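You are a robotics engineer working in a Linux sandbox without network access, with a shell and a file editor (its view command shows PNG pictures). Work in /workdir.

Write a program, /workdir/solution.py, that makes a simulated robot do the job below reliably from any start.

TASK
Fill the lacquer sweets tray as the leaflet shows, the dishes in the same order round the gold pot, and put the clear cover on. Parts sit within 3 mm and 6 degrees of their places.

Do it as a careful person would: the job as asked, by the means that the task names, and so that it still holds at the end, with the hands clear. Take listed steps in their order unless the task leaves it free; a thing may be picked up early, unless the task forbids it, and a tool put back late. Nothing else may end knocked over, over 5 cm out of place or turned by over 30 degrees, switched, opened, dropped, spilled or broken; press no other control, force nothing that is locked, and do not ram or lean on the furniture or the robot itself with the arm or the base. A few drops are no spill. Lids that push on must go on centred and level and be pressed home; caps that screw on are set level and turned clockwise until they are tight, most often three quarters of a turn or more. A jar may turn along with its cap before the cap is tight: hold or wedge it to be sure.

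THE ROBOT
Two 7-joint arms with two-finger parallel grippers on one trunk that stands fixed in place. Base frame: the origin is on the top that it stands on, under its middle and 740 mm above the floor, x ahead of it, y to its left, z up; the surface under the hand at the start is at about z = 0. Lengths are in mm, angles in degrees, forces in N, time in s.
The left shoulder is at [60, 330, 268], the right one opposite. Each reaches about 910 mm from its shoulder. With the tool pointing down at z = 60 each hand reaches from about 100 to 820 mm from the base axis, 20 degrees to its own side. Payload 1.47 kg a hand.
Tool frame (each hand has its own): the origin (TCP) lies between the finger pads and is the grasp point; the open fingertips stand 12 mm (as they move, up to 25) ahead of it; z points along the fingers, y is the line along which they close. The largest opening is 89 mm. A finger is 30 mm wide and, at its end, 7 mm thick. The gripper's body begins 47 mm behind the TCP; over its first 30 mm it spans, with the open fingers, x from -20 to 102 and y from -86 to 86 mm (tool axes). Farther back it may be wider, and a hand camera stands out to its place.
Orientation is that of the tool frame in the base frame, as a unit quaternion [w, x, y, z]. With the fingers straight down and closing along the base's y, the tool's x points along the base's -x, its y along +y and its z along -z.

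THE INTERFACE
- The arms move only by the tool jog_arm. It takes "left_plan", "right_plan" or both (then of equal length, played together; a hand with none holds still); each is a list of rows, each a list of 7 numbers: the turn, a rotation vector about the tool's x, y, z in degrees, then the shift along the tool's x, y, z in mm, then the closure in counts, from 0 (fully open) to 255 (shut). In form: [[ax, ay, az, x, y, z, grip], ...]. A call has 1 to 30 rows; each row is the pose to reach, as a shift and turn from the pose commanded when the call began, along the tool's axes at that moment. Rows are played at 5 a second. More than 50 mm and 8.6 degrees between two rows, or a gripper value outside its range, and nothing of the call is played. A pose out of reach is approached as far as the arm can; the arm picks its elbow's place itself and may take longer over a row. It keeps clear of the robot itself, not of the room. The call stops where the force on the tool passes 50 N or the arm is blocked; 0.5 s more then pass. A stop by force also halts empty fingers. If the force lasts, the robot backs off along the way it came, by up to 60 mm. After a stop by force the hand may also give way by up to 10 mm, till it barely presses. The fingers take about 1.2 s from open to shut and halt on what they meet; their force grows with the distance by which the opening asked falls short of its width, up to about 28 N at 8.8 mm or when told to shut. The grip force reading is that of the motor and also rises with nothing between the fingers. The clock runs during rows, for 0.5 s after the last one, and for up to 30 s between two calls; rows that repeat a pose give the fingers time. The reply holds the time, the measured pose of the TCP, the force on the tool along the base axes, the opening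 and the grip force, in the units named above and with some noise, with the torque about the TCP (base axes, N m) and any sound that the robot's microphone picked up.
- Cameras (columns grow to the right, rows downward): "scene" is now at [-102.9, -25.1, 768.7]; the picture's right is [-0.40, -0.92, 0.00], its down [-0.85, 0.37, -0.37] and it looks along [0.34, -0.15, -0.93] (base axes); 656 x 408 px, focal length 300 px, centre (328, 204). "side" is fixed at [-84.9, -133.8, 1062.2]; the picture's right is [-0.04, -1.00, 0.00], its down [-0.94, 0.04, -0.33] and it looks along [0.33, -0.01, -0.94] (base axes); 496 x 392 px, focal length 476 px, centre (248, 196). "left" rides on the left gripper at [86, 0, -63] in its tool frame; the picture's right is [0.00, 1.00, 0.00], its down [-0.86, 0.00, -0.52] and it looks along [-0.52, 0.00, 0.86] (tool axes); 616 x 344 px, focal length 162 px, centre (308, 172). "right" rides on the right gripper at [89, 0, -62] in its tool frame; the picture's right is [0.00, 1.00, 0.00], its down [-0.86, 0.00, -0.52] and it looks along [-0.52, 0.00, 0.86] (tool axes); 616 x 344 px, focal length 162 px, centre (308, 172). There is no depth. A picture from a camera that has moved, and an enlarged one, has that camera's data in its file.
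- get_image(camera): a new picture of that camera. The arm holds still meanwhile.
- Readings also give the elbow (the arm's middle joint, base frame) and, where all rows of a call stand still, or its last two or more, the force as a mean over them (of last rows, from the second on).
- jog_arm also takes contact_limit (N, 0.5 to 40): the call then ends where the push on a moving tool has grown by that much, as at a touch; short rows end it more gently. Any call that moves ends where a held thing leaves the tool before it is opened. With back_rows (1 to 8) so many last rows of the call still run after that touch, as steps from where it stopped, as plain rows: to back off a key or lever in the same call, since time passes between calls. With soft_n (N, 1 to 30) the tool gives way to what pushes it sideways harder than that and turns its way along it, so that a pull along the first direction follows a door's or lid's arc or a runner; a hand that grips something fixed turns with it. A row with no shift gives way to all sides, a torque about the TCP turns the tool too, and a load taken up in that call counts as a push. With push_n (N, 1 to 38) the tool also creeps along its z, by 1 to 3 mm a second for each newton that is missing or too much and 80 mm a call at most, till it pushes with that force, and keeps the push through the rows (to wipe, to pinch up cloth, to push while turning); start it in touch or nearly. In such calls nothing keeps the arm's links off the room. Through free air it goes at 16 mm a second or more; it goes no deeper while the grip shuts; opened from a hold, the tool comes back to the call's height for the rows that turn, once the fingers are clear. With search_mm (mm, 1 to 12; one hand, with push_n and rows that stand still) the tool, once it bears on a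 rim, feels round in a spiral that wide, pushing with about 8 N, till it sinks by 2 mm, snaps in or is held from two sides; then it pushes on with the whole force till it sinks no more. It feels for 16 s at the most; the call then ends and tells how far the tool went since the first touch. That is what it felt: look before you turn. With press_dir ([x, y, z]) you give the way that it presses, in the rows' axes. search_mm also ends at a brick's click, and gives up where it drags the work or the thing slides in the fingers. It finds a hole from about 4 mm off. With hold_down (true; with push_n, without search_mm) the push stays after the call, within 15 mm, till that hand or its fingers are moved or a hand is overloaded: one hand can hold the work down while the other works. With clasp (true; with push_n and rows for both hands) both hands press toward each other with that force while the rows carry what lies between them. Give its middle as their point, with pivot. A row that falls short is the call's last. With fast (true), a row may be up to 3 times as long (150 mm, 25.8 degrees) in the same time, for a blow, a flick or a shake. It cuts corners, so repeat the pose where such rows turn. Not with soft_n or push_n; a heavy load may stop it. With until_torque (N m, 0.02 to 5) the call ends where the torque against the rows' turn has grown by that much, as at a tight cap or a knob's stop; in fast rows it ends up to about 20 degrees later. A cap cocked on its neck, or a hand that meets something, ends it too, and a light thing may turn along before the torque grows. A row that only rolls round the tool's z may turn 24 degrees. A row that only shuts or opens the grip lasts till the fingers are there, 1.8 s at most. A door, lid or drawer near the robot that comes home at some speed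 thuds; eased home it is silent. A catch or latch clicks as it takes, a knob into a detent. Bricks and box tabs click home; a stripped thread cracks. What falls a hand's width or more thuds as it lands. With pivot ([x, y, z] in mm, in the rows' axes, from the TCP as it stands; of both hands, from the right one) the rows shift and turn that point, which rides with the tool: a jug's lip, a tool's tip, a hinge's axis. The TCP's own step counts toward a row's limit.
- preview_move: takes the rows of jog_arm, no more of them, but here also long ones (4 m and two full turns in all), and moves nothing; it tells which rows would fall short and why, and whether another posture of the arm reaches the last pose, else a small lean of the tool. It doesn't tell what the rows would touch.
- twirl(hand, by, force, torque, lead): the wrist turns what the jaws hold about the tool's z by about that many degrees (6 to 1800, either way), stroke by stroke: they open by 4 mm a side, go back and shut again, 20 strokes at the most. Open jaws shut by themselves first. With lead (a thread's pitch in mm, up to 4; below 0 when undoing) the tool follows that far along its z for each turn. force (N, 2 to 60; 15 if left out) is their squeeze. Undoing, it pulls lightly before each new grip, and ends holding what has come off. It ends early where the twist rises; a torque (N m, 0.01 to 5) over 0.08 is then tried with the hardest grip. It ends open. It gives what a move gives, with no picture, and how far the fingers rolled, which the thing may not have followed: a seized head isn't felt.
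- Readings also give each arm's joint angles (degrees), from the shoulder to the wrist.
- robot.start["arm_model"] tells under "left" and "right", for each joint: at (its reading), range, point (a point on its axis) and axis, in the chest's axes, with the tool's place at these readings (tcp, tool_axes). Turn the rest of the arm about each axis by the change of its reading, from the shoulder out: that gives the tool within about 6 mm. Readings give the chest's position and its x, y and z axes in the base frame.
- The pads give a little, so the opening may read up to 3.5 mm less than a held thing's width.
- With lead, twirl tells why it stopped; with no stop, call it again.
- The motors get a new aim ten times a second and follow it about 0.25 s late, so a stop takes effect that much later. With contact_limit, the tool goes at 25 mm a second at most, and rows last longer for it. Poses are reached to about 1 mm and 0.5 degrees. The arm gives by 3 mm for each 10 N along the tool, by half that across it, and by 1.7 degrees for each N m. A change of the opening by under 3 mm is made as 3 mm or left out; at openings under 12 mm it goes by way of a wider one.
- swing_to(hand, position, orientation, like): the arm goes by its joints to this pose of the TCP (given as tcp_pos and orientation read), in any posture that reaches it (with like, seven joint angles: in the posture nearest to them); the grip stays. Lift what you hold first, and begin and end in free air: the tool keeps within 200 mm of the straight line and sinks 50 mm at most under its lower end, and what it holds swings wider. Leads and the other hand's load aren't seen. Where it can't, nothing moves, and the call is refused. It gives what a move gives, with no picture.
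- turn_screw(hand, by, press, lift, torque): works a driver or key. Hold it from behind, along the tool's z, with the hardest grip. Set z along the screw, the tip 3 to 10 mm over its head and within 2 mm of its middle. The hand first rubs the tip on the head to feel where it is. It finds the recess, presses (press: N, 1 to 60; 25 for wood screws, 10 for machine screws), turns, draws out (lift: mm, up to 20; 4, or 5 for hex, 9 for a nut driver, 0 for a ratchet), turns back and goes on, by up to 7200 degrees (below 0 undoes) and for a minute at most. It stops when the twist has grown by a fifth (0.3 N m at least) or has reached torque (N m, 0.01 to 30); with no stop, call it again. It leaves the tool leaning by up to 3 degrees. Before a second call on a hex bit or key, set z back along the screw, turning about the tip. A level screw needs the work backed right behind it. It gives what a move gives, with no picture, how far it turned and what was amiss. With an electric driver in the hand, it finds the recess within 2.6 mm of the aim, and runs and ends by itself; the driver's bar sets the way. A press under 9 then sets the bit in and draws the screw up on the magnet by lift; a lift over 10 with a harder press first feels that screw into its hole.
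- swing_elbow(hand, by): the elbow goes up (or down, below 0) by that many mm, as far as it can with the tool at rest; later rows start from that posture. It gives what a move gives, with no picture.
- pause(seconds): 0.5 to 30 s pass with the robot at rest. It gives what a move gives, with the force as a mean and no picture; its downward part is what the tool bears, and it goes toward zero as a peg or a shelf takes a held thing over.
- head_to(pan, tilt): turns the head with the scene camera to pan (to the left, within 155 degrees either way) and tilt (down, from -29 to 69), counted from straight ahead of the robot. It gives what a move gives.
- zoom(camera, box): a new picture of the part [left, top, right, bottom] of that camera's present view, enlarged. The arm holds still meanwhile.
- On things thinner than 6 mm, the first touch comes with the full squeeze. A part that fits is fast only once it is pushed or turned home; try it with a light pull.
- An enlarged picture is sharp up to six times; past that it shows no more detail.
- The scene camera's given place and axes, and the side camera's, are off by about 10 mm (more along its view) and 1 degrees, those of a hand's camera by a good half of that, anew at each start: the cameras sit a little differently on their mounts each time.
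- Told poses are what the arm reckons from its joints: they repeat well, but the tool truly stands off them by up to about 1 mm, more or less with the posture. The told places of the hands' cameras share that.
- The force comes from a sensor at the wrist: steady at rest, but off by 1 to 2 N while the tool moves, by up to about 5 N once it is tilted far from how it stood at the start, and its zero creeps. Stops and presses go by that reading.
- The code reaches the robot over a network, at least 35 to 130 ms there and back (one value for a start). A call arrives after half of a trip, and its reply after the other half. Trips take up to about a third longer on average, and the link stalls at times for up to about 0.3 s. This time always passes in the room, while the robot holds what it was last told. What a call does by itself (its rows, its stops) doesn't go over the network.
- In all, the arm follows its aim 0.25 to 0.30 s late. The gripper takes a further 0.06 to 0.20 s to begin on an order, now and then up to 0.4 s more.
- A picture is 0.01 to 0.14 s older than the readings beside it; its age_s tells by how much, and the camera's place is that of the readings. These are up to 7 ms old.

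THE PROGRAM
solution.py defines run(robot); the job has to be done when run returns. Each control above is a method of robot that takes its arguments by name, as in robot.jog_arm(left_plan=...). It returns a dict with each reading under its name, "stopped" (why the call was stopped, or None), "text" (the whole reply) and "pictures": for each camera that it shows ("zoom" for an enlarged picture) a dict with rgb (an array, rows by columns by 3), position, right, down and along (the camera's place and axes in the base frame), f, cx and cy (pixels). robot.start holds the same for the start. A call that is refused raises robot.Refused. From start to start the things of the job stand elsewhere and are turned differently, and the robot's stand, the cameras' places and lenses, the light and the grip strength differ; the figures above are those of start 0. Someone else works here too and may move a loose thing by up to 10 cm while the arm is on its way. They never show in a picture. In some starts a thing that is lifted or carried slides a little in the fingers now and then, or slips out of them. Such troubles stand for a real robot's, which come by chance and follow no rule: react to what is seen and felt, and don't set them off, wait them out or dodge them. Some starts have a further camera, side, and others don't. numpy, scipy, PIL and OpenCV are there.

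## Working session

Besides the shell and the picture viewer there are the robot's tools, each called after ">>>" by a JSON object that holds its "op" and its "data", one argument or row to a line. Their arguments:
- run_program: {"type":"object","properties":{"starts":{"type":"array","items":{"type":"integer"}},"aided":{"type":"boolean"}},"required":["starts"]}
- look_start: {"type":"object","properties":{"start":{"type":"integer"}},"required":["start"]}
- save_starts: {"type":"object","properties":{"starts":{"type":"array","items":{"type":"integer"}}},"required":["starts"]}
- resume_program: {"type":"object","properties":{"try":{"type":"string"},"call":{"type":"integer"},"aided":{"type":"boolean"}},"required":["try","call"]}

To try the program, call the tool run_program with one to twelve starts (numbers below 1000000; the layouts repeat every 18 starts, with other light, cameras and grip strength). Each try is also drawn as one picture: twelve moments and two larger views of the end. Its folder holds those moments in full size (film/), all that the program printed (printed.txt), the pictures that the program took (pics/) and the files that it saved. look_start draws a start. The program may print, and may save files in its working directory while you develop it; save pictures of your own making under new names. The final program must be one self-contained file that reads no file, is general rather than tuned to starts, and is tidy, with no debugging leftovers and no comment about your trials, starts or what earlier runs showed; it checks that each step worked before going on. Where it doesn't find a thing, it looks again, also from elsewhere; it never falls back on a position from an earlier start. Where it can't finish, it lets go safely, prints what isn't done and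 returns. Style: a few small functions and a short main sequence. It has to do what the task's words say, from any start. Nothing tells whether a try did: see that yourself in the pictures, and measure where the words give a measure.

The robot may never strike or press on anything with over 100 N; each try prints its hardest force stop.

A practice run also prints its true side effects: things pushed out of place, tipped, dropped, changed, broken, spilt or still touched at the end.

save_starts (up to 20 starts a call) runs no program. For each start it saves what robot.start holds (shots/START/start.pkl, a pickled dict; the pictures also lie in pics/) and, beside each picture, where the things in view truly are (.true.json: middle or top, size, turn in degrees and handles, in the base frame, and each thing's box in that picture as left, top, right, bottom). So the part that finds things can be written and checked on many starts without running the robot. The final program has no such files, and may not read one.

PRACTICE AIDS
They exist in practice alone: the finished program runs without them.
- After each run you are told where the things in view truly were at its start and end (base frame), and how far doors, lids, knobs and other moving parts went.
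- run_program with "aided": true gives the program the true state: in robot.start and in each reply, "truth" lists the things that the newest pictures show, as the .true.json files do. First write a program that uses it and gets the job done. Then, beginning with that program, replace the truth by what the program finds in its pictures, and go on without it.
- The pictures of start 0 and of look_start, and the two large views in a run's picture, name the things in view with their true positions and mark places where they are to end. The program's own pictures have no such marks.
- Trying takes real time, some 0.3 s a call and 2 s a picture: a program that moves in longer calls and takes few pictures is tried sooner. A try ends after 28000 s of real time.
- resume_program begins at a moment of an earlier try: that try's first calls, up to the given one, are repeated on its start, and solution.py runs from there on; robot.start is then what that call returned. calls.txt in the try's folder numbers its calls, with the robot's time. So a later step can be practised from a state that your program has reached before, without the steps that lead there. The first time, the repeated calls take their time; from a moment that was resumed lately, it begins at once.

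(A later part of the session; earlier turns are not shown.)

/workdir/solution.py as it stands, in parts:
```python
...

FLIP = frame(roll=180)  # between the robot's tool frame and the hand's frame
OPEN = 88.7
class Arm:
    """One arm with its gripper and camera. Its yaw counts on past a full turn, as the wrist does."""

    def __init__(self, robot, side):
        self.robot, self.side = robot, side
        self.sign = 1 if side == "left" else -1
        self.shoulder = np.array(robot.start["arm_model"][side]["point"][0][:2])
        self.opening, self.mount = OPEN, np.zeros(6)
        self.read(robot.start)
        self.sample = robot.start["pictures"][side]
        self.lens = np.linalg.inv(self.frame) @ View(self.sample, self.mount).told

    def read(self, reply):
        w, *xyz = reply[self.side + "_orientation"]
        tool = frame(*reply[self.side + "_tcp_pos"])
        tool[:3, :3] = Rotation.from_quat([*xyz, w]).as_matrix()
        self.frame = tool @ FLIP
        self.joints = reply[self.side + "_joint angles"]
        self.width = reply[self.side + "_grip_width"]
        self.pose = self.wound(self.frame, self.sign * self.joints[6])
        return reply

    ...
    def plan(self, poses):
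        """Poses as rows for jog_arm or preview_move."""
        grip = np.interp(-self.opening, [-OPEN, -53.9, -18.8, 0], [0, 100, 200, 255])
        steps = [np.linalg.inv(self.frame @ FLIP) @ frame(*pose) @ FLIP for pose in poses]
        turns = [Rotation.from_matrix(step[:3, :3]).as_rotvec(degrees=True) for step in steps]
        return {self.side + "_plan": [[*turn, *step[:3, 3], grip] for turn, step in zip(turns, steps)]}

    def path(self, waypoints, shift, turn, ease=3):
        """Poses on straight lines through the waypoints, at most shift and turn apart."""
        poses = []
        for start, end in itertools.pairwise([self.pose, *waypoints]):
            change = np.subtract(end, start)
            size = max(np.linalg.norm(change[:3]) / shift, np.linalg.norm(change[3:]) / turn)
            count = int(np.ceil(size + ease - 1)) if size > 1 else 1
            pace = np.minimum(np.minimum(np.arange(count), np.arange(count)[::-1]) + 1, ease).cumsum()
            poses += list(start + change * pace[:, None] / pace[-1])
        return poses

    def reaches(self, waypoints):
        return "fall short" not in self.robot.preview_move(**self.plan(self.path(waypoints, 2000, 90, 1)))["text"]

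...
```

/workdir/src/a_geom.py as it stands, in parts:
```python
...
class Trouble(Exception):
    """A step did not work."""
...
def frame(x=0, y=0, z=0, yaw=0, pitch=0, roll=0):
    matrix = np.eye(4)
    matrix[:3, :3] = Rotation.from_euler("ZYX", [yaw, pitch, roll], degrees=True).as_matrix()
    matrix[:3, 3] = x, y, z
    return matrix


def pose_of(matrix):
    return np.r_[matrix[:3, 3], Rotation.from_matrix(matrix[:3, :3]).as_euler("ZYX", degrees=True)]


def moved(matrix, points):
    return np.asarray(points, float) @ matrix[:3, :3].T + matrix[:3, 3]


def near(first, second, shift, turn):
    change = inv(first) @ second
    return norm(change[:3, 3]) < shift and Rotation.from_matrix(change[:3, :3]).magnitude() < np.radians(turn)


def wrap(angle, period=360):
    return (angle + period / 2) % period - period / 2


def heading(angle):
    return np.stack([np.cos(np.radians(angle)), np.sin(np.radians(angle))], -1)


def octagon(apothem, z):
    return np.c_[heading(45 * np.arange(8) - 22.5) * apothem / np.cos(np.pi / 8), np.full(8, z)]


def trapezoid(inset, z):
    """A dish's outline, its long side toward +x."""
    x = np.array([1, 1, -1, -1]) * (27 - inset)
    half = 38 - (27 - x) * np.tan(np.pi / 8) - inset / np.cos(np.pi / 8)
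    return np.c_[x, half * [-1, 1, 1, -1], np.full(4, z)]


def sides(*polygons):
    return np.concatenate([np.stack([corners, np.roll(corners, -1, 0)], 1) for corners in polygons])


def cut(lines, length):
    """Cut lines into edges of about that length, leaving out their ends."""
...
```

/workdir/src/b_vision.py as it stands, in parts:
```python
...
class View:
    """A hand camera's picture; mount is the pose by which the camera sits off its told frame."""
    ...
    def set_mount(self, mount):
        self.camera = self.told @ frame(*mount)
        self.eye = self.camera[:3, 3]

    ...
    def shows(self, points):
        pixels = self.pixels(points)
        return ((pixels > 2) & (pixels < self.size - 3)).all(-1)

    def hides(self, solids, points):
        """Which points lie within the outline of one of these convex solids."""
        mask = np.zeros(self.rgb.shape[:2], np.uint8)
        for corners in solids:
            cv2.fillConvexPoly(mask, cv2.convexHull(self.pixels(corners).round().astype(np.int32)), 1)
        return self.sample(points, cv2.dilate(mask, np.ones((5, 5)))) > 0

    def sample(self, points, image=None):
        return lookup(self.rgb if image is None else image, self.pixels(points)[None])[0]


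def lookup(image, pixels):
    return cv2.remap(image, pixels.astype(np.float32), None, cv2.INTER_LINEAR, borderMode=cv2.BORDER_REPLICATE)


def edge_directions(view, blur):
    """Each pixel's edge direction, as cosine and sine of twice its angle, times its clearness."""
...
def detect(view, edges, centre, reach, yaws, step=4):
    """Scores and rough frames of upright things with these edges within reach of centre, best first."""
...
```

```bash
cd /workdir/src && cat > c_shapes.py <<'E'


# ---------------------------------------------------------------- the things

FLOOR, LEDGE, RIM, SLOT_RADIUS = 6, 16, 26, 72

# The leaflet's dishes, clockwise from above, with the tints of their rims and fillings.
DISHES = {
    "orange": [[0.2, -0.3, -0.9], [-0.05, -0.55, -1.4]],
    "green": [[-0.5, -0.15, -0.5], [-0.5, -0.3, -0.75]],
    "white": [[0.4, 0.35, 0.4], [-0.85, -0.9, -0.85]],
    "red": [[0.1, -0.7, -0.7], [-0.65, -1.4, -1.35]],
    "purple": [[-0.4, -0.7, -0.15], [-0.15, -0.15, -0.65]],
    "yellow": [[0.3, 0.15, -0.55], [-0.35, -0.7, -1.1]],
    "pink": [[0.3, -0.1, 0.1], [-0.1, -0.6, -0.75]],
    "blue": [[-0.6, -0.35, 0.1], [0.15, 0.05, 0.0]],
}
GOLD, LACQUER = [[0.1, -0.15, -0.9]], [[-0.3, -1.4, -1.3]]

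Grasp = namedtuple("Grasp", "frame width opening cost")

# A shape is found by its sketch, if that scores at least as given, and measured by its edges.
# Its patches show its tints, its corners enclose it, and it looks alike after a turn of period.
Shape = namedtuple("Shape", "sketch least edges patches corners period grasps")


def fingertips(opening):
    """How far the fingertips stand ahead of the TCP."""
    return np.interp(opening, [20, 37, 54, 70, 89], [24.7, 24, 22.4, 19, 12.6])


def grasps(holds, lowest, spare):
    """Each hold, given as x, y, yaw, width and cost, with the hand upright and leaning."""
    return [Grasp(frame(x, y, lowest + 15 * np.sin(np.radians(abs(lean))), yaw, lean) @ frame(z=fingertips(width)),
                  width, width + spare, cost + 6 * abs(lean))
            for (x, y, yaw, width, cost), lean in product(holds, (0, 12, 20, -20))]


def leaflet_edges():
    """The leaflet's border and its drawings of the tray, from the middle of its front foot."""
    drawings = [octagon(1, 0) * [high, wide, 0] + [up, left, 0] for up, left, high, wide in
                ((186, 136, 45, 50), (184, 1, 41, 46), (47, 136, 39, 43), (63, 1, 52, 57), (63, -134, 51, 51))]
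    border = np.array([[0, -211, 0], [297, -211, 0], [297, 211, 0], [0, 211, 0]])
    return moved(frame(z=7, pitch=-60), cut(sides(border, *drawings), 70))


def bare_tray_edges(view, tray):
    """The empty tray's outline as this camera sees it, and the inside of its rim."""
    eye, lines = moved(inv(tray), view.eye), [*sides(octagon(100.4, RIM))]
    for side in range(8):
        out = heading(45 * side) @ eye[:2]
        outermost = max([(109, 0), (109, LEDGE), (102.4, RIM)], key=lambda step: (step[0] - out) / (eye[2] - step[1]))
        lines.append(sides(octagon(*outermost))[side])
    return cut(lines, 14)


DISH = Shape(
    sketch=cut(sides(trapezoid(1.6, 36)), 20), least=0.45,
    edges=cut(sides(trapezoid(0, 36), trapezoid(3.2, 36)), 14),
    patches=[cut(sides(trapezoid(1.6, 36)), 4)[:, 0], cut(sides(trapezoid(9, 30), trapezoid(14, 30)), 2)[:, 0]],
    corners=np.r_[trapezoid(0, 0), trapezoid(0, 36)], period=360,
    grasps=grasps([(0, 0, 90, 54, 0), (0, 0, -90, 54, 0)], 23, 12) + grasps(
        [(13.5, -5.6 * side, 22.5 * side + flip, 70.2, 250) for side in (1, -1) for flip in (0, 180)], 20, 12))
POT = Shape(
    sketch=cut(sides(octagon(40, 26), octagon(30, 32)), 30), least=0.45,
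    edges=cut(sides(octagon(40, 26), octagon(30, 32)), 12), patches=[np.r_[octagon(24, 32), octagon(35, 29)]],
    corners=np.r_[octagon(40, 0), octagon(40, 26), octagon(10, 55)], period=45,
    grasps=grasps([(0, 0, yaw, 20, 0) for yaw in range(0, 360, 45)], 36, 25))
COVER = Shape(
    sketch=cut(sides(octagon(108.3, 3), octagon(11.5, 73)), 45), least=0.28,
    edges=cut(sides(octagon(108.3, 1), octagon(108.3, 5.5), octagon(10.5, 74)), 25), patches=[octagon(5, 74)],
    corners=np.r_[octagon(108, 0), octagon(108, 50), octagon(12, 74)], period=45,
    grasps=grasps([(0, 0, yaw, 24, 0) for yaw in range(0, 360, 45)], 54, 25))
TRAY = Shape(
    sketch=cut(np.r_[sides(octagon(107, 20)), np.stack([octagon(44, 16), octagon(95, 16)], 1)], 50), least=0.35,
    edges=None, patches=[np.r_[octagon(60, FLOOR), octagon(80, FLOOR)]],
    corners=np.r_[octagon(109, 0), octagon(109, LEDGE), octagon(104, RIM)], period=45, grasps=[])
LEAFLET = Shape(
    sketch=leaflet_edges(), least=0.3, edges=None, patches=[], period=360, grasps=[],
    corners=np.array([[x, y, z] for x, z in ((0, 0), (0, 8), (149, 266), (193, 0)) for y in (-212, 212)]))


class Thing:
    """A thing on the table. A part's seat is its frame in that of the tray."""

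    def __init__(self, name, shape, tints=(), seat=None):
        self.name, self.shape, self.tints, self.seat = name, shape, tints, seat
        self.faces = ConvexHull(shape.corners).equations
        self.frame, self.seated = None, False

    def gap(self, points):
        """How far these points keep clear of the thing, at the least."""
        return (moved(inv(self.frame), points) @ self.faces[:, :3].T + self.faces[:, 3]).max(-1).min()

    def mismatch(self, view, place):
        """How unlike the thing's own the colours at that place are; brightness counts little."""
        errors = np.array([view.tint(moved(place, patch)) for patch in self.shape.patches]) - self.tints
        return norm(errors - 0.7 * errors.mean(1, keepdims=True))
E
python3 - <<'E'
s=open('b_vision.py').read()
s=s.replace('''        return lookup(self.rgb if image is None else image, self.pixels(points)[None])[0]
''','''        return lookup(image, self.pixels(points)[None])[0]

    def tint(self, points):
        """The logarithm of the colour at these points, against that of the picture at large."""
        return np.log((np.median(self.sample(points, self.rgb), 0) + 8) / (np.median(self.rgb[::4, ::4], (0, 1)) + 8))
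''').replace("def sample(self, points, image=None)","def sample(self, points, image)")
open('b_vision.py','w').write(s)
E
cat > d_arm.py <<'E'


# ---------------------------------------------------------------- the arms

FLIP = frame(roll=180)  # between the robot's tool frame and the hand's frame
OPEN = 88.7
LIFT = 85  # parts travel this far above the table
HIGH = 330  # a hand at this height clears everything
TWIST = 165  # how far the wrist turns either way


def raised(pose, by=LIFT):
    return pose + [0, 0, by, 0, 0, 0]


def hand_points(opening):
    """Points on the outside of the fingers, the gripper and its camera."""
    half, tip = opening / 2, -fingertips(opening)
    rows = [(-15, 15, half - 1, tip), (-15, 15, half + 7, tip), (-15, 15, half + 11, tip + 13),
            (-15, 15, half + 20, tip + 37), (-20, 20, half + 42, 47), (20, 112, 40, 47), (20, 112, 0, 47),
            (-45, 112, 40, 100), (-45, 45, 45, 200)]
    return np.array([(x, side * y, z) for *span, y, z in rows for x in np.linspace(*span, 5) for side in (1, -1)])


class Arm:
    """One arm with its gripper and camera. Its yaw counts on past a full turn, as the wrist does."""

    def __init__(self, robot, side):
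        self.robot, self.side = robot, side
        self.sign = 1 if side == "left" else -1
        self.shoulder = np.array(robot.start["arm_model"][side]["point"][0][:2])
        self.opening, self.mount = OPEN, np.zeros(6)
        self.read(robot.start)
        self.whole = View(robot.start["pictures"][side], self.mount)
        self.lens = inv(self.frame) @ self.whole.told

    def read(self, reply):
        """Take in a reply's readings. Gives why its call was stopped, if it was."""
        w, *xyz = reply[self.side + "_orientation"]
        tool = frame(*reply[self.side + "_tcp_pos"])
        tool[:3, :3] = Rotation.from_quat([*xyz, w]).as_matrix()
        self.frame = tool @ FLIP
        self.joints = reply[self.side + "_joint angles"]
        self.width = reply[self.side + "_grip_width"]
        self.pose = self.wound(self.frame, self.sign * self.joints[6])
        return reply.get("stopped")

    def bearing(self, pose):
        return np.degrees(np.arctan2(*(pose[:2] - self.shoulder)[::-1]))

    def wound(self, hand, twist=0):
        """A hand frame's pose, with the yaw that brings the wrist nearest to that twist."""
        pose = pose_of(hand)
        middle = self.bearing(pose) + twist
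        pose[3] = middle + wrap(pose[3] - middle)
        return pose

    def strain(self, hand):
        """How awkward a hand frame is for the arm."""
        pose, reach = self.wound(hand), norm(moved(hand, [0, 0, 250])[:2] - self.shoulder)
        twist = abs(pose[3] - self.bearing(pose))
        if not 170 < reach < 710 or twist > TWIST:
            return np.inf
        return max(0, reach - 630, 240 - reach) + max(0, twist - 130)

    def rows(self, poses):
        grip = np.interp(-self.opening, [-OPEN, -53.9, -18.8, 0], [0, 100, 200, 255])
        steps = [inv(self.frame @ FLIP) @ frame(*pose) @ FLIP for pose in poses]
        turns = [Rotation.from_matrix(step[:3, :3]).as_rotvec(degrees=True) for step in steps]
        return {self.side + "_plan": [[*turn, *step[:3, 3], grip] for turn, step in zip(turns, steps)]}

    def path(self, waypoints, shift, turn, ease=1):
        """Poses on straight lines through the waypoints, at most shift and turn apart."""
        poses = []
        for start, end in zip([self.pose, *waypoints], waypoints):
            change = np.subtract(end, start)
            size = max(norm(change[:3]) / shift, np.abs(change[3:]).sum() / turn)
            count = int(np.ceil(size + ease - 1)) if size > 1 else 1
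            pace = np.minimum(np.minimum(np.arange(count), np.arange(count)[::-1]) + 1, ease).cumsum()
            poses += list(start + change * pace[:, None] / pace[-1])
        return poses

    def reaches(self, waypoints):
        try:
            return "fall short" not in self.robot.preview_move(**self.rows(self.path(waypoints, 2000, 120)))["text"]
        except self.robot.Refused:
            return False

    def play(self, poses, **options):
        """Move through the poses. Gives why the arm stopped early, if it did."""
        for first in range(0, len(poses), 30):
            stopped = self.read(self.robot.jog_arm(**self.rows(poses[first:first + 30]), **options))
            if stopped:
                return stopped

    def go(self, *waypoints):
        stopped = self.play(self.path(waypoints, 40, 7.5, ease=3))
        if stopped or not near(self.frame, frame(*waypoints[-1]), 6, 4):
            raise Trouble(f"the {self.side} arm did not get to its goal: {stopped or 'out of reach'}")

    def feel_down(self, pose):
        """Move gently down to a pose, or till a touch. Gives the height that is left to go."""
        self.play(self.path([pose], 3, 3), contact_limit=4)
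        return self.pose[2] - pose[2]

    def grip(self, opening):
        self.opening = opening
        self.play([self.pose] * 3)

    def raise_elbow(self):
        if abs(self.joints[4]) > 12 and abs(self.pose[4]) < 3:
            try:
                self.read(self.robot.swing_elbow(hand=self.side, by=150))
            except self.robot.Refused:
                pass

    def look(self, centre, radius, height=40):
        """An enlarged picture of a disc on the table and of what stands on it."""
        self.whole.told = self.frame @ self.lens
        self.whole.set_mount(self.mount)
        pixels = self.whole.pixels(np.r_[octagon(radius, 0), octagon(radius, height)] + [*centre, 0])
        low = pixels.min(0).clip(0, self.whole.size - 40)
        high = pixels.max(0).clip(low + 40, self.whole.size)
        reply = self.robot.zoom(camera=self.side, box=[round(value) for value in (*low, *high)])
        return View(reply["pictures"]["zoom"], self.mount)
E
cat > e_job.py <<'E'


# ---------------------------------------------------------------- finding things

class Table:
    """What stands where, and the ways of the two arms between it."""

    def __init__(self, robot):
        self.left, self.right = Arm(robot, "left"), Arm(robot, "right")
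        self.arm = self.right
        self.tray, self.leaflet = Thing("tray", TRAY, LACQUER), Thing("leaflet", LEAFLET)
        self.parts = [Thing(f"{colour} dish", DISH, tints, frame(yaw=-45 * slot) @ frame(SLOT_RADIUS, 0, FLOOR))
                      for slot, (colour, tints) in enumerate(DISHES.items())]
        self.parts += [Thing("pot", POT, GOLD, frame(z=FLOOR)), Thing("cover", COVER, GOLD, frame(z=LEDGE))]

    def route(self, start, goal):
        """Waypoints by way of the lane between the arms' bases and the leaflet, where the hand may turn."""
        hubs = np.array([start, goal], float)
        hubs[:, 0] = hubs[:, 0].clip(280, max(280, self.tray.frame[0, 3]))
        lane = np.linspace(*hubs, 2 + int(norm(hubs[1, :2] - hubs[0, :2]) // 250))
        for pose in lane:
            pose[3] = np.clip(pose[3], self.arm.bearing(pose) - TWIST, self.arm.bearing(pose) + TWIST)
        return [*lane, np.array(goal, float)]

    def travel(self, goal):
        self.arm.go(*self.route(self.arm.pose, goal))

    def park(self):
        y = 620 if self.arm is self.left else self.tray.frame[1, 3] - 400
        self.travel([320, y, HIGH, 25 * (1 + self.arm.sign), 0, 0])
        self.arm.raise_elbow()

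    def use(self, arm):
        """Work on with this arm; the other one keeps out of its way."""
        if arm is not self.arm:
            self.park()
            self.arm = arm

    def room(self, points, but=None):
        things = [self.tray, self.leaflet, *self.parts]
        return min(thing.gap(points) for thing in things if thing is not but and thing.frame is not None)

    def set_tray(self, place):
        self.tray.frame = place
        for part in self.parts:
            if part.seated:
                part.frame = place @ part.seat


def find_tray(table):
    for arm in (table.left, table.right):
        arm.go(np.r_[arm.pose[:2], HIGH, arm.pose[3:]])
    table.left.go([320, 620, HIGH, 50, 0, 0])
    table.left.raise_elbow()
    for x, y in (330, -150), (450, -300), (450, 100), (280, -300):
        table.right.go([x, y, HIGH, 0, 0, 0])
        table.right.raise_elbow()
        view = table.right.look([x, y], 280)
        for score, place in detect(view, TRAY.sketch, [x, y], 300, range(0, 45, 5), 6):
            if score > TRAY.least and table.tray.mismatch(view, place) < 0.9:
                return table.set_tray(place)
    raise Trouble("the tray is not to be seen")


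def fit_mount(views, tray):
    """How the camera sits on the hand and where the tray is, from views of the empty tray."""
    def errors(guess):
        place, misses = tray @ frame(*guess[6:8], 0, guess[8]), [guess[:6] * [.04, .04, .04, .3, .3, .3]]
        for view, seen in sightings:
            view.set_mount(guess[:6])
            misses.append(((view.pixels(moved(place, seen.points)) - seen.pixels) * seen.normals).sum(1))
        return np.concatenate(misses)

    guess = np.zeros(9)
    for span in (18, 18, 9, 5, 0, 0), (2, 2, 2, 1, 0, 0):
        place = tray @ frame(*guess[6:8], 0, guess[8])
        sightings = [(view, match(view, bare_tray_edges(view, place), place, span)) for view in views]
        if min(seen.share for view, seen in sightings) < 0.4:
            raise Trouble("the tray is not where it was")
        guess = least_squares(errors, guess, loss="cauchy", f_scale=0.4).x
    if np.median(np.abs(errors(guess))) > 0.5:
        raise Trouble("the views of the tray do not agree")
    return guess[:6], tray @ frame(*guess[6:8], 0, guess[8])


def calibrate(table, arm):
    table.use(arm)
    centre, views = table.tray.frame[:2, 3], []
    spot = arm.shoulder + (centre - arm.shoulder) * min(1, 610 / norm(centre - arm.shoulder))
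    bearing = arm.bearing(spot)
    for twist, height, aside in (-135, 250, 50), (-45, 140, -30), (45, 250, -50), (135, 140, 30):
        table.travel([*(spot + aside * heading(bearing + 90)), height, bearing + twist, 0, 0])
        views.append(arm.look(centre, 135, RIM))
    arm.mount, place = fit_mount(views, table.tray.frame)
    table.set_tray(place)


def find_leaflet(table):
    table.use(table.left)
    x, y = table.tray.frame[:2, 3]
    for aside, yaw in (100, -90), (150, -150), (250, -90):
        table.travel([300, y + aside, HIGH, yaw, 0, 0])
        table.left.raise_elbow()
        view = table.left.look([x + 250, y], 260, 265)
        for score, place in detect(view, LEAFLET.sketch, [x + 200, y], 200, range(-12, 13, 3), 6):
            if score > LEAFLET.least:
                table.leaflet.frame = place
                return
    raise Trouble("the leaflet is not to be seen")


def recognise(table, view, shape, place):
    """The part of that shape whose colours show at this place, if any."""
    part = min((part for part in table.parts if part.shape is shape), key=lambda part: part.mismatch(view, place))
    return part if part.mismatch(view, place) < 0.7 else None


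def scan(table, view, centre):
    """Note the loose parts that stand on the table in this view."""
    found = set()
    for shape in DISH, POT, COVER:
        for score, rough in detect(view, shape.sketch, centre, 270, range(0, shape.period, 9))[:16]:
            if score > shape.least and min(table.tray.gap(rough[:3, 3]), table.leaflet.gap(rough[:3, 3])) > 10:
                place = match(view, shape.edges, rough, (4, 4, 0, 7, 0, 0)).frame
                part = recognise(table, view, shape, place)
                if part and not part.seated and part not in found:
                    part.frame = place
                    found.add(part)
    return found


def search(table, wanted):
    """Look from one vantage after another till these parts are found."""
    y = table.tray.frame[1, 3]
    vantages = [(300, min(y + 330, 200), 0), (520, y + 330, 0), (330, y - 300, 0), (280, y + 520, 0),
                (480, y - 330, 0), (280, y + 60, 0), (600, y + 420, -60), (280, y - 380, 60)]
    if wanted[0].frame is not None:
        vantages.sort(key=lambda vantage: norm(vantage[:2] - wanted[0].frame[:2, 3]))
    for *spot, yaw in vantages:
        table.use(table.left if spot[1] > y else table.right)
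        table.arm.grip(OPEN)
        table.travel([*spot, HIGH, yaw, 0, 0])
        table.arm.raise_elbow()
        centre = spot - 90 * heading(yaw)
        found = scan(table, table.arm.look(centre, 230), centre)
        wanted = [part for part in wanted if part not in found]
        if not wanted:
            return
    raise Trouble("not to be seen: " + ", ".join(part.name for part in wanted))


def tray_edges(table, view, held=()):
    """The edges of the tray and of the parts in it, but for those that are hidden."""
    tray, seated = table.tray.frame, [part for part in table.parts if part.seated]
    edges = bare_tray_edges(view, tray)
    tops = [moved(part.frame, np.maximum(part.shape.corners, [-999, -999, RIM - FLOOR])) for part in seated]
    edges = edges[~view.hides(tops, moved(tray, edges.mean(1)))]
    edges = np.concatenate([edges, *[moved(part.seat, DISH.edges) for part in seated if part.shape is DISH]])
    return edges[~view.hides(held, moved(tray, edges.mean(1)))]


def see_tray(table, view, held=()):
    """Measure the tray anew. Tells whether it was there."""
    seen = match(view, tray_edges(table, view, held), table.tray.frame, (6, 6, 0, 4, 0, 0))
    if seen.share > 0.55:
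        table.set_tray(seen.frame)
    return seen.share > 0.55


def follow_tray(table):
    """Find a tray that has been moved, from above its old place."""
    x, y, _, yaw = pose_of(table.tray.frame)[:4]
    pose = table.arm.pose
    table.travel([*pose[:2], 250, *pose[3:]])
    view = table.arm.look([x, y], 240)
    rims = [moved(part.seat, DISH.sketch[::2]) for part in table.parts if part.seated and part.shape is DISH]
    found = detect(view, np.concatenate([TRAY.sketch, *rims]), [x, y], 130, yaw + np.arange(-21, 22, 3))
    if not found or found[0][0] < 0.2:
        raise Trouble("the tray is not to be seen")
    table.set_tray(found[0][1])


# ---------------------------------------------------------------- planning

def turned(part, place):
    """The frames in which a part looks as it does in this one."""
    return [place @ frame(yaw=yaw) for yaw in range(0, 360, part.shape.period)]


def transfer_strain(table, part, start, end):
    """The least strain with which one arm takes a part from start to end by a plain grasp."""
    return min(arm.strain(start @ grasp.frame) + min(arm.strain(place @ grasp.frame) for place in turned(part, end))
               for arm in (table.left, table.right) for grasp in part.shape.grasps if grasp.cost == 0)


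def choose_first_slot(table):
    """The tray's eight slots are alike: begin with the one that makes the dishes easiest to carry."""
    def strain(tray):
        return sum(min(500, transfer_strain(table, part, part.frame, tray @ part.seat)) for part in table.parts[:8])

    table.set_tray(min(turned(table.tray, table.tray.frame), key=strain))


def hand_cost(table, arm, part, hand, opening):
    """How awkward and how cramped it is for a hand to hold the part there."""
    strain = arm.strain(hand)
    if strain == np.inf:
        return strain
    points = moved(hand, hand_points(opening))
    room, leaflet = table.room(points, but=part), table.leaflet.gap(points)
    if room < 1 or leaflet < 3:
        return np.inf
    return strain + 100 / room + 1000 / leaflet + 0.1 * norm(moved(hand, [100, 0, 0]) - table.tray.frame[:3, 3])


def clear_route(table, start, goal, opening):
    """The route between two poses, if the hand passes the leaflet on it."""
    waypoints = [start, *table.route(start, goal)]
    poses = np.concatenate([np.linspace(*leg, 8) for leg in zip(waypoints, waypoints[1:])])
    points = np.array([moved(frame(*pose), hand_points(opening)) for pose in poses])
    return waypoints[1:] if table.leaflet.gap(points) > 3 else None


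def plan(table, part, goals):
    """The best grasp and goal for a part that an arm can manage, with that arm put to work."""
    options = []
    for arm, grasp in product((table.left, table.right), part.shape.grasps):
        cost = hand_cost(table, arm, part, part.frame @ grasp.frame, grasp.opening)
        if cost < np.inf:
            cost += grasp.cost + 40 * (arm is not table.arm)
            ends = [(cost + hand_cost(table, arm, part, goal @ grasp.frame, grasp.opening) + extra, arm, grasp, goal)
                    for extra, goal in goals]
            options += sorted((end for end in ends if end[0] < np.inf), key=lambda end: end[0])[:2]
    for _, arm, grasp, goal in sorted(options, key=lambda option: option[0])[:40]:
        table.use(arm)
        take, put = arm.wound(part.frame @ grasp.frame), arm.wound(goal @ grasp.frame)
        there, on = clear_route(table, arm.pose, raised(take), grasp.opening), clear_route(
            table, raised(take), raised(put), grasp.opening)
        if there and on and arm.reaches([*there, take, raised(take), *on, put]):
            return grasp, goal
    return None, None


def resting_places(table, part):
    """Free spots on the table, with their costs, from which a part can be taken to its seat."""
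    x, y = table.tray.frame[:2, 3]
    table.use(table.left)
    table.travel([330, y + 150, HIGH, 0, 0, 0])
    view = table.arm.look([300, y + 150], 260)
    clutter = norm(edge_directions(view, 1.5), axis=2)
    disc = np.concatenate([octagon(radius, 1) for radius in (10, 25, 40, 55, 70)])
    spots = [frame(*spot) for spot in product(range(150, 520, 25), np.arange(y - 100, y + 450, 25))]
    spots = [(-min(table.room(moved(spot, disc), but=part), 30) + 100 * view.sample(moved(spot, disc), clutter).mean(),
              spot) for spot in spots if view.shows(moved(spot, disc)).all()]
    places = []
    for cost, spot in sorted(spots, key=lambda spot: spot[0])[:25]:
        for place in (spot @ frame(yaw=yaw) for yaw in range(0, part.shape.period, 60)):
            places.append((5 * cost + transfer_strain(table, part, place, table.tray.frame @ part.seat), place))
    return [place for place in places if place[0] < np.inf]


# ---------------------------------------------------------------- handling parts

def pick(table, part, grasp):
    """Take the part, unless a close look shows it elsewhere. Tells whether it was taken."""
    arm, expected = table.arm, part.frame
    arm.opening = grasp.opening
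    table.travel(raised(arm.wound(expected @ grasp.frame)))
    arm.raise_elbow()
    view = arm.look(expected[:2, 3], part.shape.corners[:, 0].max() + 35, 55)
    seen = match(view, part.shape.edges, expected, (9, 9, 0, 8, 0, 0))
    if seen.share < 0.6 or recognise(table, view, part.shape, seen.frame) is not part:
        raise Trouble("it is not where it was")
    part.frame = seen.frame
    if not near(expected, seen.frame, 6, 6):
        return False
    take = arm.wound(part.frame @ grasp.frame, arm.pose[3] - arm.bearing(arm.pose))
    arm.go(raised(take, 45))
    if arm.feel_down(take) > 3:
        raise Trouble("the fingers met something")
    arm.grip(grasp.width - 10)
    if abs(arm.width - grasp.width + 1) > 4:
        raise Trouble("it is not between the fingers")
    arm.go(raised(take))
    return True


def in_hand(arm, view, part, hold):
    """The hand's frame in that of the held part, measured anew."""
    seen = match(view, moved(inv(hold), part.shape.edges), arm.frame, (7, 2, 7, 3, 8, 2))
    if seen.share < 0.5:
        raise Trouble("it has slipped")
    return hold @ inv(seen.frame) @ arm.frame


def line_up(table, part, hold, turn, height):
    """Bring the held part over its seat, by sight of both. Gives the hand's pose at the seat."""
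    arm = table.arm
    for _ in range(4):
        view = arm.look(table.tray.frame[:2, 3], 135, 100)
        hold = in_hand(arm, view, part, hold)
        held = [moved(arm.frame @ inv(hold), part.shape.corners)] * (part.shape is not COVER)
        there = see_tray(table, view, held)
        if not there:
            follow_tray(table)
        put = arm.wound(table.tray.frame @ part.seat @ turn @ hold, arm.pose[3] - arm.bearing(arm.pose))
        if there and near(arm.frame, frame(*raised(put, height)), 2.5, 2):
            return put, hold
        if there:
            arm.go(raised(put, height))
        else:
            table.travel(raised(put))
    raise Trouble("it does not line up with its seat")


def seat(table, part, grasp, goal):
    arm, turn = table.arm, inv(table.tray.frame @ part.seat) @ goal
    table.travel(raised(arm.wound(goal @ grasp.frame), LIFT - FLOOR))
    hold = grasp.frame
    for _ in range(3):
        put, hold = line_up(table, part, hold, turn, 48)
        arm.go(raised(put, 42))
        if arm.feel_down(raised(put, -1.5)) < 4:
            arm.grip(grasp.opening)
            arm.go(raised(arm.pose))
            return
        arm.go(raised(put, LIFT - FLOOR))
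    raise Trouble("it does not go into its seat")


def set_down(table, part, grasp, goal):
    arm = table.arm
    put = arm.wound(goal @ grasp.frame)
    table.travel(raised(put))
    arm.feel_down(raised(put, -2))
    arm.grip(grasp.opening)
    arm.go(raised(put))
    part.frame = goal


def check_seat(table, part):
    view = table.arm.look(table.tray.frame[:2, 3], 135, 60)
    place = table.tray.frame @ part.seat
    there = see_tray(table, view, [moved(place, part.shape.corners)] * (part.shape is not COVER))
    seen = match(view, part.shape.edges, table.tray.frame @ part.seat, (4, 4, 3, 4, 2, 2))
    if not there or seen.share < 0.5 or not near(seen.frame, table.tray.frame @ part.seat, 3, 4):
        raise Trouble("it is not in its seat")
    part.frame, part.seat, part.seated = seen.frame, inv(table.tray.frame) @ seen.frame, True


def move(table, part):
    """Take a part to its seat or, where no arm can, to a place from which one can."""
    grasp, goal = plan(table, part, [(0, place) for place in turned(part, table.tray.frame @ part.seat)])
    if grasp:
        if pick(table, part, grasp):
            seat(table, part, grasp, goal)
            check_seat(table, part)
        return
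    grasp, goal = plan(table, part, resting_places(table, part))
    if not grasp:
        raise Trouble("no arm can take it")
    if pick(table, part, grasp):
        set_down(table, part, grasp, goal)


def put_in(table, part):
    for _ in range(4):
        move(table, part)
        if part.seated:
            return
    raise Trouble(f"the {part.name} does not get into the tray")


def run(robot):
    table = Table(robot)
    try:
        find_tray(table)
        calibrate(table, table.right)
        calibrate(table, table.left)
        find_leaflet(table)
        search(table, table.parts)
        choose_first_slot(table)
        for part in table.parts:
            put_in(table, part)
    except (Trouble, robot.Refused) as trouble:
        print(f"Not in place: {', '.join(part.name for part in table.parts if not part.seated)} ({trouble})")
    table.park()
E
cat > t_debug.py <<'E'


# ======== debugging tail (not part of the final program)
import pickle, time, traceback
np.set_printoptions(precision=1, suppress=True, linewidth=200, legacy="1.25")
LOG, VIEWS, STATE = [], [], {"t": 0, "n": 0, "truth": {}}
def log(*a): LOG.append(f"[{STATE['n']:3d} {STATE['t']:6.1f}] " + " ".join(str(x) for x in a))
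class Spy:
    def __init__(self, robot): self._r = robot; self.start = robot.start; self.Refused = robot.Refused
    def __getattr__(self, name):
        fn = getattr(self._r, name)
        def call(**k):
            STATE["n"] += 1
            try: r = fn(**k)
            except self.Refused as e: log("REFUSED", name, e); raise
            STATE["t"] = r.get("time_s", STATE["t"])
            for t in r.get("truth", []) or []: STATE["truth"][t["name"]] = t
            side = k.get("hand") or ("left" if "left_plan" in k else "right")
            if name == "preview_move": log("preview", side, r["text"][:260].replace("\n", " "))
            elif name != "zoom":
                log(name, side, len(k.get(side + "_plan", [])), "tcp", r[side + "_tcp_pos"], "w", r[side + "_grip_width"], "F", r[side + "_wrist_force"], "elb", r[side + "_elbow"], "J", np.round(r[side + "_joint angles"]).astype(int).tolist(), r["stopped"] or "", *[l for l in r["text"].split("\n") if "sound" in l.lower() or "heard" in l.lower()])
            return r
        return call
_look = Arm.look
def look(self, *a):
    v = _look(self, *a); d = dict(v.__dict__); d["rgb"] = v.rgb.astype("uint8"); d["hand"] = self.frame; d["n"] = STATE["n"]
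    d["tray"] = STATE["table"].tray.frame; d["parts"] = [(p.name, p.frame, p.seat, p.seated) for p in STATE["table"].parts]
    VIEWS.append((self.side, STATE.get("step"), d)); v.k = len(VIEWS) - 1; log("look", v.k); return v
Arm.look = look
_match = match
def match(view, edges, guess, span):
    m = _match(view, edges, guess, span)
    if STATE.get("step") != "scan": log("   match", STATE.get("step"), len(edges), "share", round(m.share, 2), "at", pose_of(m.frame), "shift", pose_of(inv(guess) @ m.frame))
    return m
def traced(name):
    fn = globals()[name]
    def call(*a, **k):
        before = STATE.get("step"); STATE["step"] = name
        names = [x.name for x in a if isinstance(x, Thing)]
        if name not in ("see_tray", "in_hand", "scan"): log(">>", name, *names)
        try: out = fn(*a, **k)
        except Trouble as e: log("TROUBLE in", name, e); raise
        finally: STATE["step"] = before
        if name == "scan": log("   found", [(p.name, pose_of(p.frame)[[0, 1, 3]]) for p in out])
        if name == "plan" and out[0]: log("   plan", a[0].arm.side, pose_of(out[0].frame), "to", pose_of(out[1]))
        if name == "fit_mount": log("   mount", out[0], pose_of(out[1]))
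        if name == "in_hand": log("   hold", pose_of(out))
        if name == "check_seat": log("   SEAT", a[1].name, pose_of(a[1].seat), "r", round(norm(a[1].seat[:2, 3]), 1))
        return out
    globals()[name] = call
for _n in "find_tray calibrate fit_mount find_leaflet search scan see_tray follow_tray plan resting_places pick in_hand line_up seat set_down check_seat".split(): traced(_n)
_init = Table.__init__
def init(self, robot): STATE["table"] = self; _init(self, robot)
Table.__init__ = init
_run = run
def run(robot):
    t0 = time.process_time()
    try: _run(Spy(robot))
    except Exception: log(traceback.format_exc()); print(traceback.format_exc()[-600:])
    print("sim", STATE["t"], "calls", STATE["n"], "cpu", round(time.process_time() - t0), "relays", sum(">> set_down" in l for l in LOG), "troubles", [l[:90] for l in LOG if "TROUBLE" in l][:6])
    open("log.txt", "w").write("\n".join(LOG)); pickle.dump(VIEWS, open("log.pkl", "wb"))
E
cat > ../build.sh <<'E'
cd /workdir/src && cat a_geom.py b_vision.py c_shapes.py d_arm.py e_job.py $1 > ../solution.py && python3 -c "import sys; sys.path.insert(0,'/workdir'); sys.dont_write_bytecode=True; import solution" && wc -l ../solution.py
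E
sh ../build.sh t_debug.py
```

```text
879 ../solution.py
```

>>> {"op": "run_program", "data": {
  "starts": [0]
}}

```text
start 0: the program ran to its end; ended at 185 s after 109 calls; force stops 0; side effects: none; picture: runs/010_start0/film.png
truly, at the start (base frame, mm): lacquer sweets tray middle [324.0, -183.0, 13.0], turned -81.0 degrees; red date dish middle [366.0, 199.0, 18.0], turned -172.0 degrees; white melon seed dish middle [279.0, 201.0, 18.0], turned 4.0 degrees; green pumpkin seed dish middle [485.0, 116.0, 18.0], turned -169.0 degrees; orange kumquat dish middle [31.0, 200.0, 18.0], turned -103.0 degrees; blue lotus seed dish middle [452.0, 9.0, 18.0], turned 11.0 degrees; pink peanut dish middle [305.0, -4.0, 18.0], turned 179.0 degrees; yellow walnut dish middle [147.0, 19.0, 18.0], turned 130.0 degrees; purple raisin dish middle [272.0, 92.0, 18.0], turned -72.0 degrees; gold candy pot middle [473.0, 232.0, 28.0], turned -4.0 degrees; clear cover middle [253.0, -481.0, 37.0], turned 17.0 degrees; leaflet middle [608.0, -153.0, 133.0], turned -90.0 degrees; battery candle middle [380.0, 335.0, 37.0], turned 90.0 degrees; brass thumb nut middle [260.0, 355.0, 9.0], turned 90.0 degrees
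truly, at the end (base frame, mm): lacquer sweets tray middle [324.0, -183.0, 13.0], turned -81.0 degrees; red date dish middle [371.0, 198.0, 18.0], turned -162.0 degrees; white melon seed dish middle [311.0, 178.0, 18.0], turned 34.0 degrees; green pumpkin seed dish middle [485.0, 116.0, 18.0], turned -169.0 degrees; orange kumquat dish middle [60.0, 172.0, 18.0], turned -61.0 degrees; blue lotus seed dish middle [452.0, 9.0, 18.0], turned 11.0 degrees; pink peanut dish middle [305.0, -4.0, 18.0], turned 179.0 degrees; yellow walnut dish middle [147.0, 19.0, 18.0], turned 130.0 degrees; purple raisin dish middle [272.0, 92.0, 18.0], turned -72.0 degrees; gold candy pot middle [473.0, 232.0, 28.0], turned -4.0 degrees; clear cover middle [253.0, -481.0, 37.0], turned 17.0 degrees; lantern base middle [330.0, 700.0, 76.0], turned -90.0 degrees; brass thumb nut middle [260.0, 550.0, 9.0], turned 90.0 degrees; brass thumb nut middle [260.0, 485.0, 9.0], turned 90.0 degrees; lantern roof middle [405.0, 480.0, 30.0], turned -95.0 degrees; leaflet middle [613.0, 680.0, 133.0], turned -90.0 degrees
Not in place: orange dish, green dish, white dish, red dish, purple dish, yellow dish, pink dish, blue dish, pot, cover (it is not between the fingers)
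sim 185.1 calls 109 cpu 7 relays 1 troubles ['[107  176.0] TROUBLE in pick it is not between the fingers']
```

```bash
cd /workdir/runs/010_start0 && ls && cut -c1-230 log.txt | grep -v "jog_arm" | cut -c1-200 | tail -75
```

```text
calls.txt
film
film.png
log.pkl
log.txt
pics
printed.txt
solution.py
[ 25   65.9]    match fit_mount 96 share 0.88 at [ 323.5 -183.1    0.1    9.3   -0.     0. ] shift [ 0.1 -0.   0.1 -0.1 -0.   0. ]
[ 25   65.9]    match fit_mount 96 share 1.0 at [ 323.3 -183.    -0.1    9.3    0.     0. ] shift [-0.   0.1 -0.1 -0.   0.   0. ]
[ 25   65.9]    match fit_mount 96 share 0.88 at [ 323.4 -183.2   -0.1    9.5    0.     0. ] shift [ 0.1 -0.1 -0.1  0.1  0.   0. ]
[ 25   65.9]    mount [ 3.  -4.6  4.5  0.5  0.5 -0.2] [ 323.4 -183.1    0.     9.4    0.     0. ]
[ 25   65.9] >> find_leaflet
[ 27   72.3] look 9
[ 27   72.3] >> search
[ 30   78.0] look 10
[ 30   78.0]    found [('red dish', array([ 365.4,  198.7, -172.3])), ('white dish', array([278.6, 201. ,   4.2])), ('yellow dish', array([146.5,  18.9, 130.4])), ('orange dish', array([  30.7,  200.6
[ 33   82.7] look 11
[ 33   82.7]    found [('blue dish', array([451.8,   9.2,  10.6])), ('red dish', array([ 365.4,  198.7, -172.2])), ('white dish', array([278.3, 200.9,   4.3])), ('pink dish', array([304.7,  -4. , 179.
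[ 35   90.9] swing_elbow left 0 tcp [320.0, 619.2, 328.8] w 88.7 F [0.4, 0.3, -0.2] elb [0.9, 336.1, 560.1] J [-17, -20, -26, 118, -8, 80, 10] 
[ 38   94.3] look 12
[ 38   94.3]    found [('cover', array([ 250.8, -480.9,   16.2]))]
[ 38   94.3] >> plan orange dish
[ 39   94.3] preview right right hand would fall short: row 5, 6, 7, 8 (row 5: the arm would meet the other arm; short by 154.0 mm and 0.0 degrees; another posture of the arm reaches the last pose)
[ 40   94.3] preview right right hand would fall short: row 5, 6, 7, 8 (row 5: the arm would meet the other arm; short by 184.0 mm and 0.0 degrees; another posture of the arm reaches the last pose)
[ 41   94.3] preview right right hand would fall short: row 5, 6, 7, 8 (row 5: the arm would meet the other arm; short by 124.0 mm and 0.0 degrees; another posture of the arm reaches the last pose)
[ 42   94.3] preview right right hand would fall short: row 5, 6, 7, 8 (row 5: the arm would meet the other arm; short by 173.0 mm and 0.0 degrees; another posture of the arm reaches the last pose)
[ 43   94.3] preview right right hand would fall short: row 5, 6, 7, 8 (row 5: the arm would meet the other arm; short by 104.0 mm and 0.0 degrees; another posture of the arm reaches the last pose)
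[ 44   94.3] preview right right hand would fall short: row 5, 6, 7, 8 (row 5: the arm would meet the other arm; short by 222.0 mm and 0.0 degrees; another posture of the arm reaches the last pose)
[ 45   94.3] preview right right hand would fall short: row 5, 6, 7, 8 (row 5: the arm would meet the other arm; short by 165.0 mm and 0.0 degrees; another posture of the arm reaches the last pose)
[ 46   94.3] preview right right hand would fall short: row 5, 6, 7, 8 (row 5: the arm would meet the other arm; short by 213.0 mm and 0.0 degrees; another posture of the arm reaches the last pose)
[ 47   94.3] preview right right hand would fall short: row 5, 6, 7, 8 (row 5: the arm would meet the other arm; short by 137.0 mm and 0.0 degrees; another posture of the arm reaches the last pose)
[ 48   94.3] preview right right hand would fall short: row 5, 6, 7, 8 (row 5: the arm would meet the robot's body; short by 131.0 mm and 2.0 degrees; another posture of the arm reaches the last pose)
[ 49   94.3] preview right right hand would fall short: row 5, 6, 7, 8 (row 5: the arm would meet the other arm; short by 128.0 mm and 0.0 degrees; another posture of the arm reaches the last pose)
[ 50   94.3] preview right right hand would fall short: row 5, 6, 7, 8 (row 5: the arm would meet the other arm; short by 122.0 mm and 0.0 degrees; another posture of the arm reaches the last pose)
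[ 51   94.3] preview right right hand would fall short: row 5, 6, 7, 8 (row 5: the arm would meet the other arm; short by 89.0 mm and 0.0 degrees; another posture of the arm reaches the last pose)
[ 52   94.3] preview right right hand would fall short: row 5, 6, 7, 8 (row 5: the arm would meet the other arm; short by 123.0 mm and 1.0 degrees; another posture of the arm reaches the last pose)
[ 53   94.3] preview right right hand would fall short: row 5, 6, 7, 8 (row 5: the arm would meet the robot's body; short by 120.0 mm and 2.0 degrees; another posture of the arm reaches the last pose)
[ 55   99.4] preview left left hand would fall short: row 5, 7, 8, 10, 11, 12 (row 5: the arm would meet the robot's body; short by 115.0 mm and 27.0 degrees; another posture of the arm reaches the la
[ 56   99.4] preview left left hand would fall short: row 9, 10, 11 (row 9: joint 1 at its end (1 is at the shoulder); short by 27.0 mm and 8.0 degrees; another posture of the arm reaches the last pos
[ 57   99.4] preview left left hand would fall short: row 10, 11, 12, 13 (row 10: the arm would meet the robot's body; short by 18.0 mm and 61.0 degrees; another posture of the arm reaches the last po
[ 58   99.4] preview left left hand would fall short: row 9, 10, 11 (row 9: joint 1 at its end (1 is at the shoulder); short by 68.0 mm and 21.0 degrees; another posture of the arm reaches the last po
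[ 58   99.4] >> resting_places orange dish
[ 60  105.8] look 13
[ 60  105.8] >> plan orange dish
[ 62  113.2] preview right right hand would fall short: row 6, 7, 8, 9, 11, 12 (row 6: the arm would meet the other arm; short by 156.0 mm and 0.0 degrees; no clear posture reaches the last pose from 
[ 63  113.2] preview right right hand would fall short: row 6, 7, 8, 9, 11, 12 (row 6: the arm would meet the other arm; short by 156.0 mm and 0.0 degrees; no clear posture reaches the last pose from 
[ 64  113.2] preview right right hand would fall short: row 6, 7, 8, 9, 12, 13 (row 6: the arm would meet the other arm; short by 182.0 mm and 0.0 degrees; no clear posture reaches the last pose from 
[ 65  113.2] preview right right hand would fall short: row 6, 7, 8, 9, 12, 13 (row 6: the arm would meet the other arm; short by 182.0 mm and 0.0 degrees; no clear posture reaches the last pose from 
[ 66  113.2] preview right right hand would fall short: row 6, 7, 8, 9 (row 6: the arm would meet the other arm; short by 125.0 mm and 0.0 degrees; another posture of the arm reaches the last pose)
[ 67  113.2] preview right right hand would fall short: row 6, 7, 8, 9, 11 (row 6: the arm would meet the other arm; short by 125.0 mm and 0.0 degrees; another posture of the arm reaches the last pose
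[ 68  113.2] preview right right hand would fall short: row 6, 7, 8, 9 (row 6: the arm would meet the other arm; short by 173.0 mm and 0.0 degrees; another posture of the arm reaches the last pose)
[ 69  113.2] preview right right hand would fall short: row 6, 7, 8, 9, 12 (row 6: the arm would meet the other arm; short by 173.0 mm and 0.0 degrees; another posture of the arm reaches the last pose
[ 70  113.2] preview right right hand would fall short: row 6, 7, 8, 9, 11, 12 (row 6: the arm would meet the other arm; short by 214.0 mm and 0.0 degrees; no clear posture reaches the last pose from 
[ 71  113.2] preview right right hand would fall short: row 6, 7, 8, 9, 11, 12 (row 6: the arm would meet the other arm; short by 214.0 mm and 0.0 degrees; no clear posture reaches the last pose from 
[ 72  113.2] preview right right hand would fall short: row 6, 7, 8, 9 (row 6: the arm would meet the other arm; short by 106.0 mm and 0.0 degrees; another posture of the arm reaches the last pose)
[ 73  113.2] preview right right hand would fall short: row 6, 7, 8, 9 (row 6: the arm would meet the other arm; short by 106.0 mm and 0.0 degrees; another posture of the arm reaches the last pose)
[ 74  113.2] preview right right hand would fall short: row 6, 7, 8, 9, 12, 13 (row 6: the arm would meet the other arm; short by 166.0 mm and 0.0 degrees; no clear posture reaches the last pose from 
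[ 75  113.2] preview right right hand would fall short: row 6, 7, 8, 9, 12, 13 (row 6: the arm would meet the other arm; short by 166.0 mm and 0.0 degrees; no clear posture reaches the last pose from 
[ 76  113.2] preview right right hand would fall short: row 6, 7, 8, 9 (row 6: the arm would meet the other arm; short by 214.0 mm and 0.0 degrees; another posture of the arm reaches the last pose)
[ 77  113.2] preview right right hand would fall short: row 6, 7, 8, 9 (row 6: the arm would meet the other arm; short by 214.0 mm and 0.0 degrees; another posture of the arm reaches the last pose)
[ 78  113.2] preview right right hand would fall short: row 6, 7, 8, 9, 11, 12 (row 6: the arm would meet the other arm; short by 139.0 mm and 0.0 degrees; no clear posture reaches the last pose from 
[ 79  113.2] preview right right hand would fall short: row 6, 7, 8, 9, 11, 12 (row 6: the arm would meet the other arm; short by 139.0 mm and 0.0 degrees; no clear posture reaches the last pose from 
[ 80  113.2] preview right right hand would fall short: row 6, 7, 8, 9, 12, 13 (row 6: the arm would meet the other arm; short by 141.0 mm and 0.0 degrees; no clear posture reaches the last pose from 
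[ 81  113.2] preview right right hand would fall short: row 6, 7, 8, 9, 12, 13 (row 6: the arm would meet the other arm; short by 141.0 mm and 0.0 degrees; no clear posture reaches the last pose from 
[ 82  113.2] preview right right hand would fall short: row 6, 7, 8, 9, 13 (row 6: the arm would meet the robot's body; short by 133.0 mm and 3.0 degrees; another posture of the arm reaches the last p
[ 83  113.2] preview right right hand would fall short: row 6, 7, 8, 9, 13, 14 (row 6: the arm would meet the robot's body; short by 133.0 mm and 3.0 degrees; no clear posture reaches the last pose fr
[ 85  117.4] preview left every row is in reach
[ 85  117.4]    plan left [17.1 -4.1 41.6 22.5 12.   0. ] to [150.  191.9   0.  -60.    0.    0. ]
[ 85  117.4] >> pick orange dish
[ 88  125.8] look 14
[ 88  125.8]    match pick 30 share 1.0 at [  30.9  200.2   -0.  -102.9   -0.    -0. ] shift [ 0.3  0.3 -0.  -1.1 -0.   0. ]
[ 92  135.9] >> set_down orange dish
[ 96  151.1] >> plan orange dish
[ 98  158.3] swing_elbow left 0 tcp [319.1, 620.5, 330.2] w 82.4 F [0.2, 0.2, -0.2] elb [-62.1, 442.8, 515.0] J [28, -39, -55, 116, -31, 90, 31] 
[ 99  158.3] preview right right hand would fall short: row 5, 6, 7, 8, 9 (row 5: the arm would meet the robot's body; short by 4.0 mm and 6.0 degrees; another posture of the arm reaches the last pose
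[100  158.3] preview right every row is in reach
[100  158.3]    plan right [ 0.   0.  45.4 90.   0.   0. ] to [ 394.4 -171.4    6.     9.4    0.     0. ]
[100  158.3] >> pick orange dish
[103  169.1] swing_elbow right 0 tcp [150.2, 191.8, 131.2] w 66.1 F [-0.1, 0.7, 0.1] elb [145.9, -204.0, 524.0] J [42, 22, 41, 111, -18, 53, 63] 
[104  169.1] look 15
[104  169.1]    match pick 30 share 1.0 at [151.7 192.7   0.  -59.8  -0.   -0. ] shift [ 0.1  1.9  0.   0.2 -0.  -0. ]
[107  176.0] TROUBLE in pick it is not between the fingers
```

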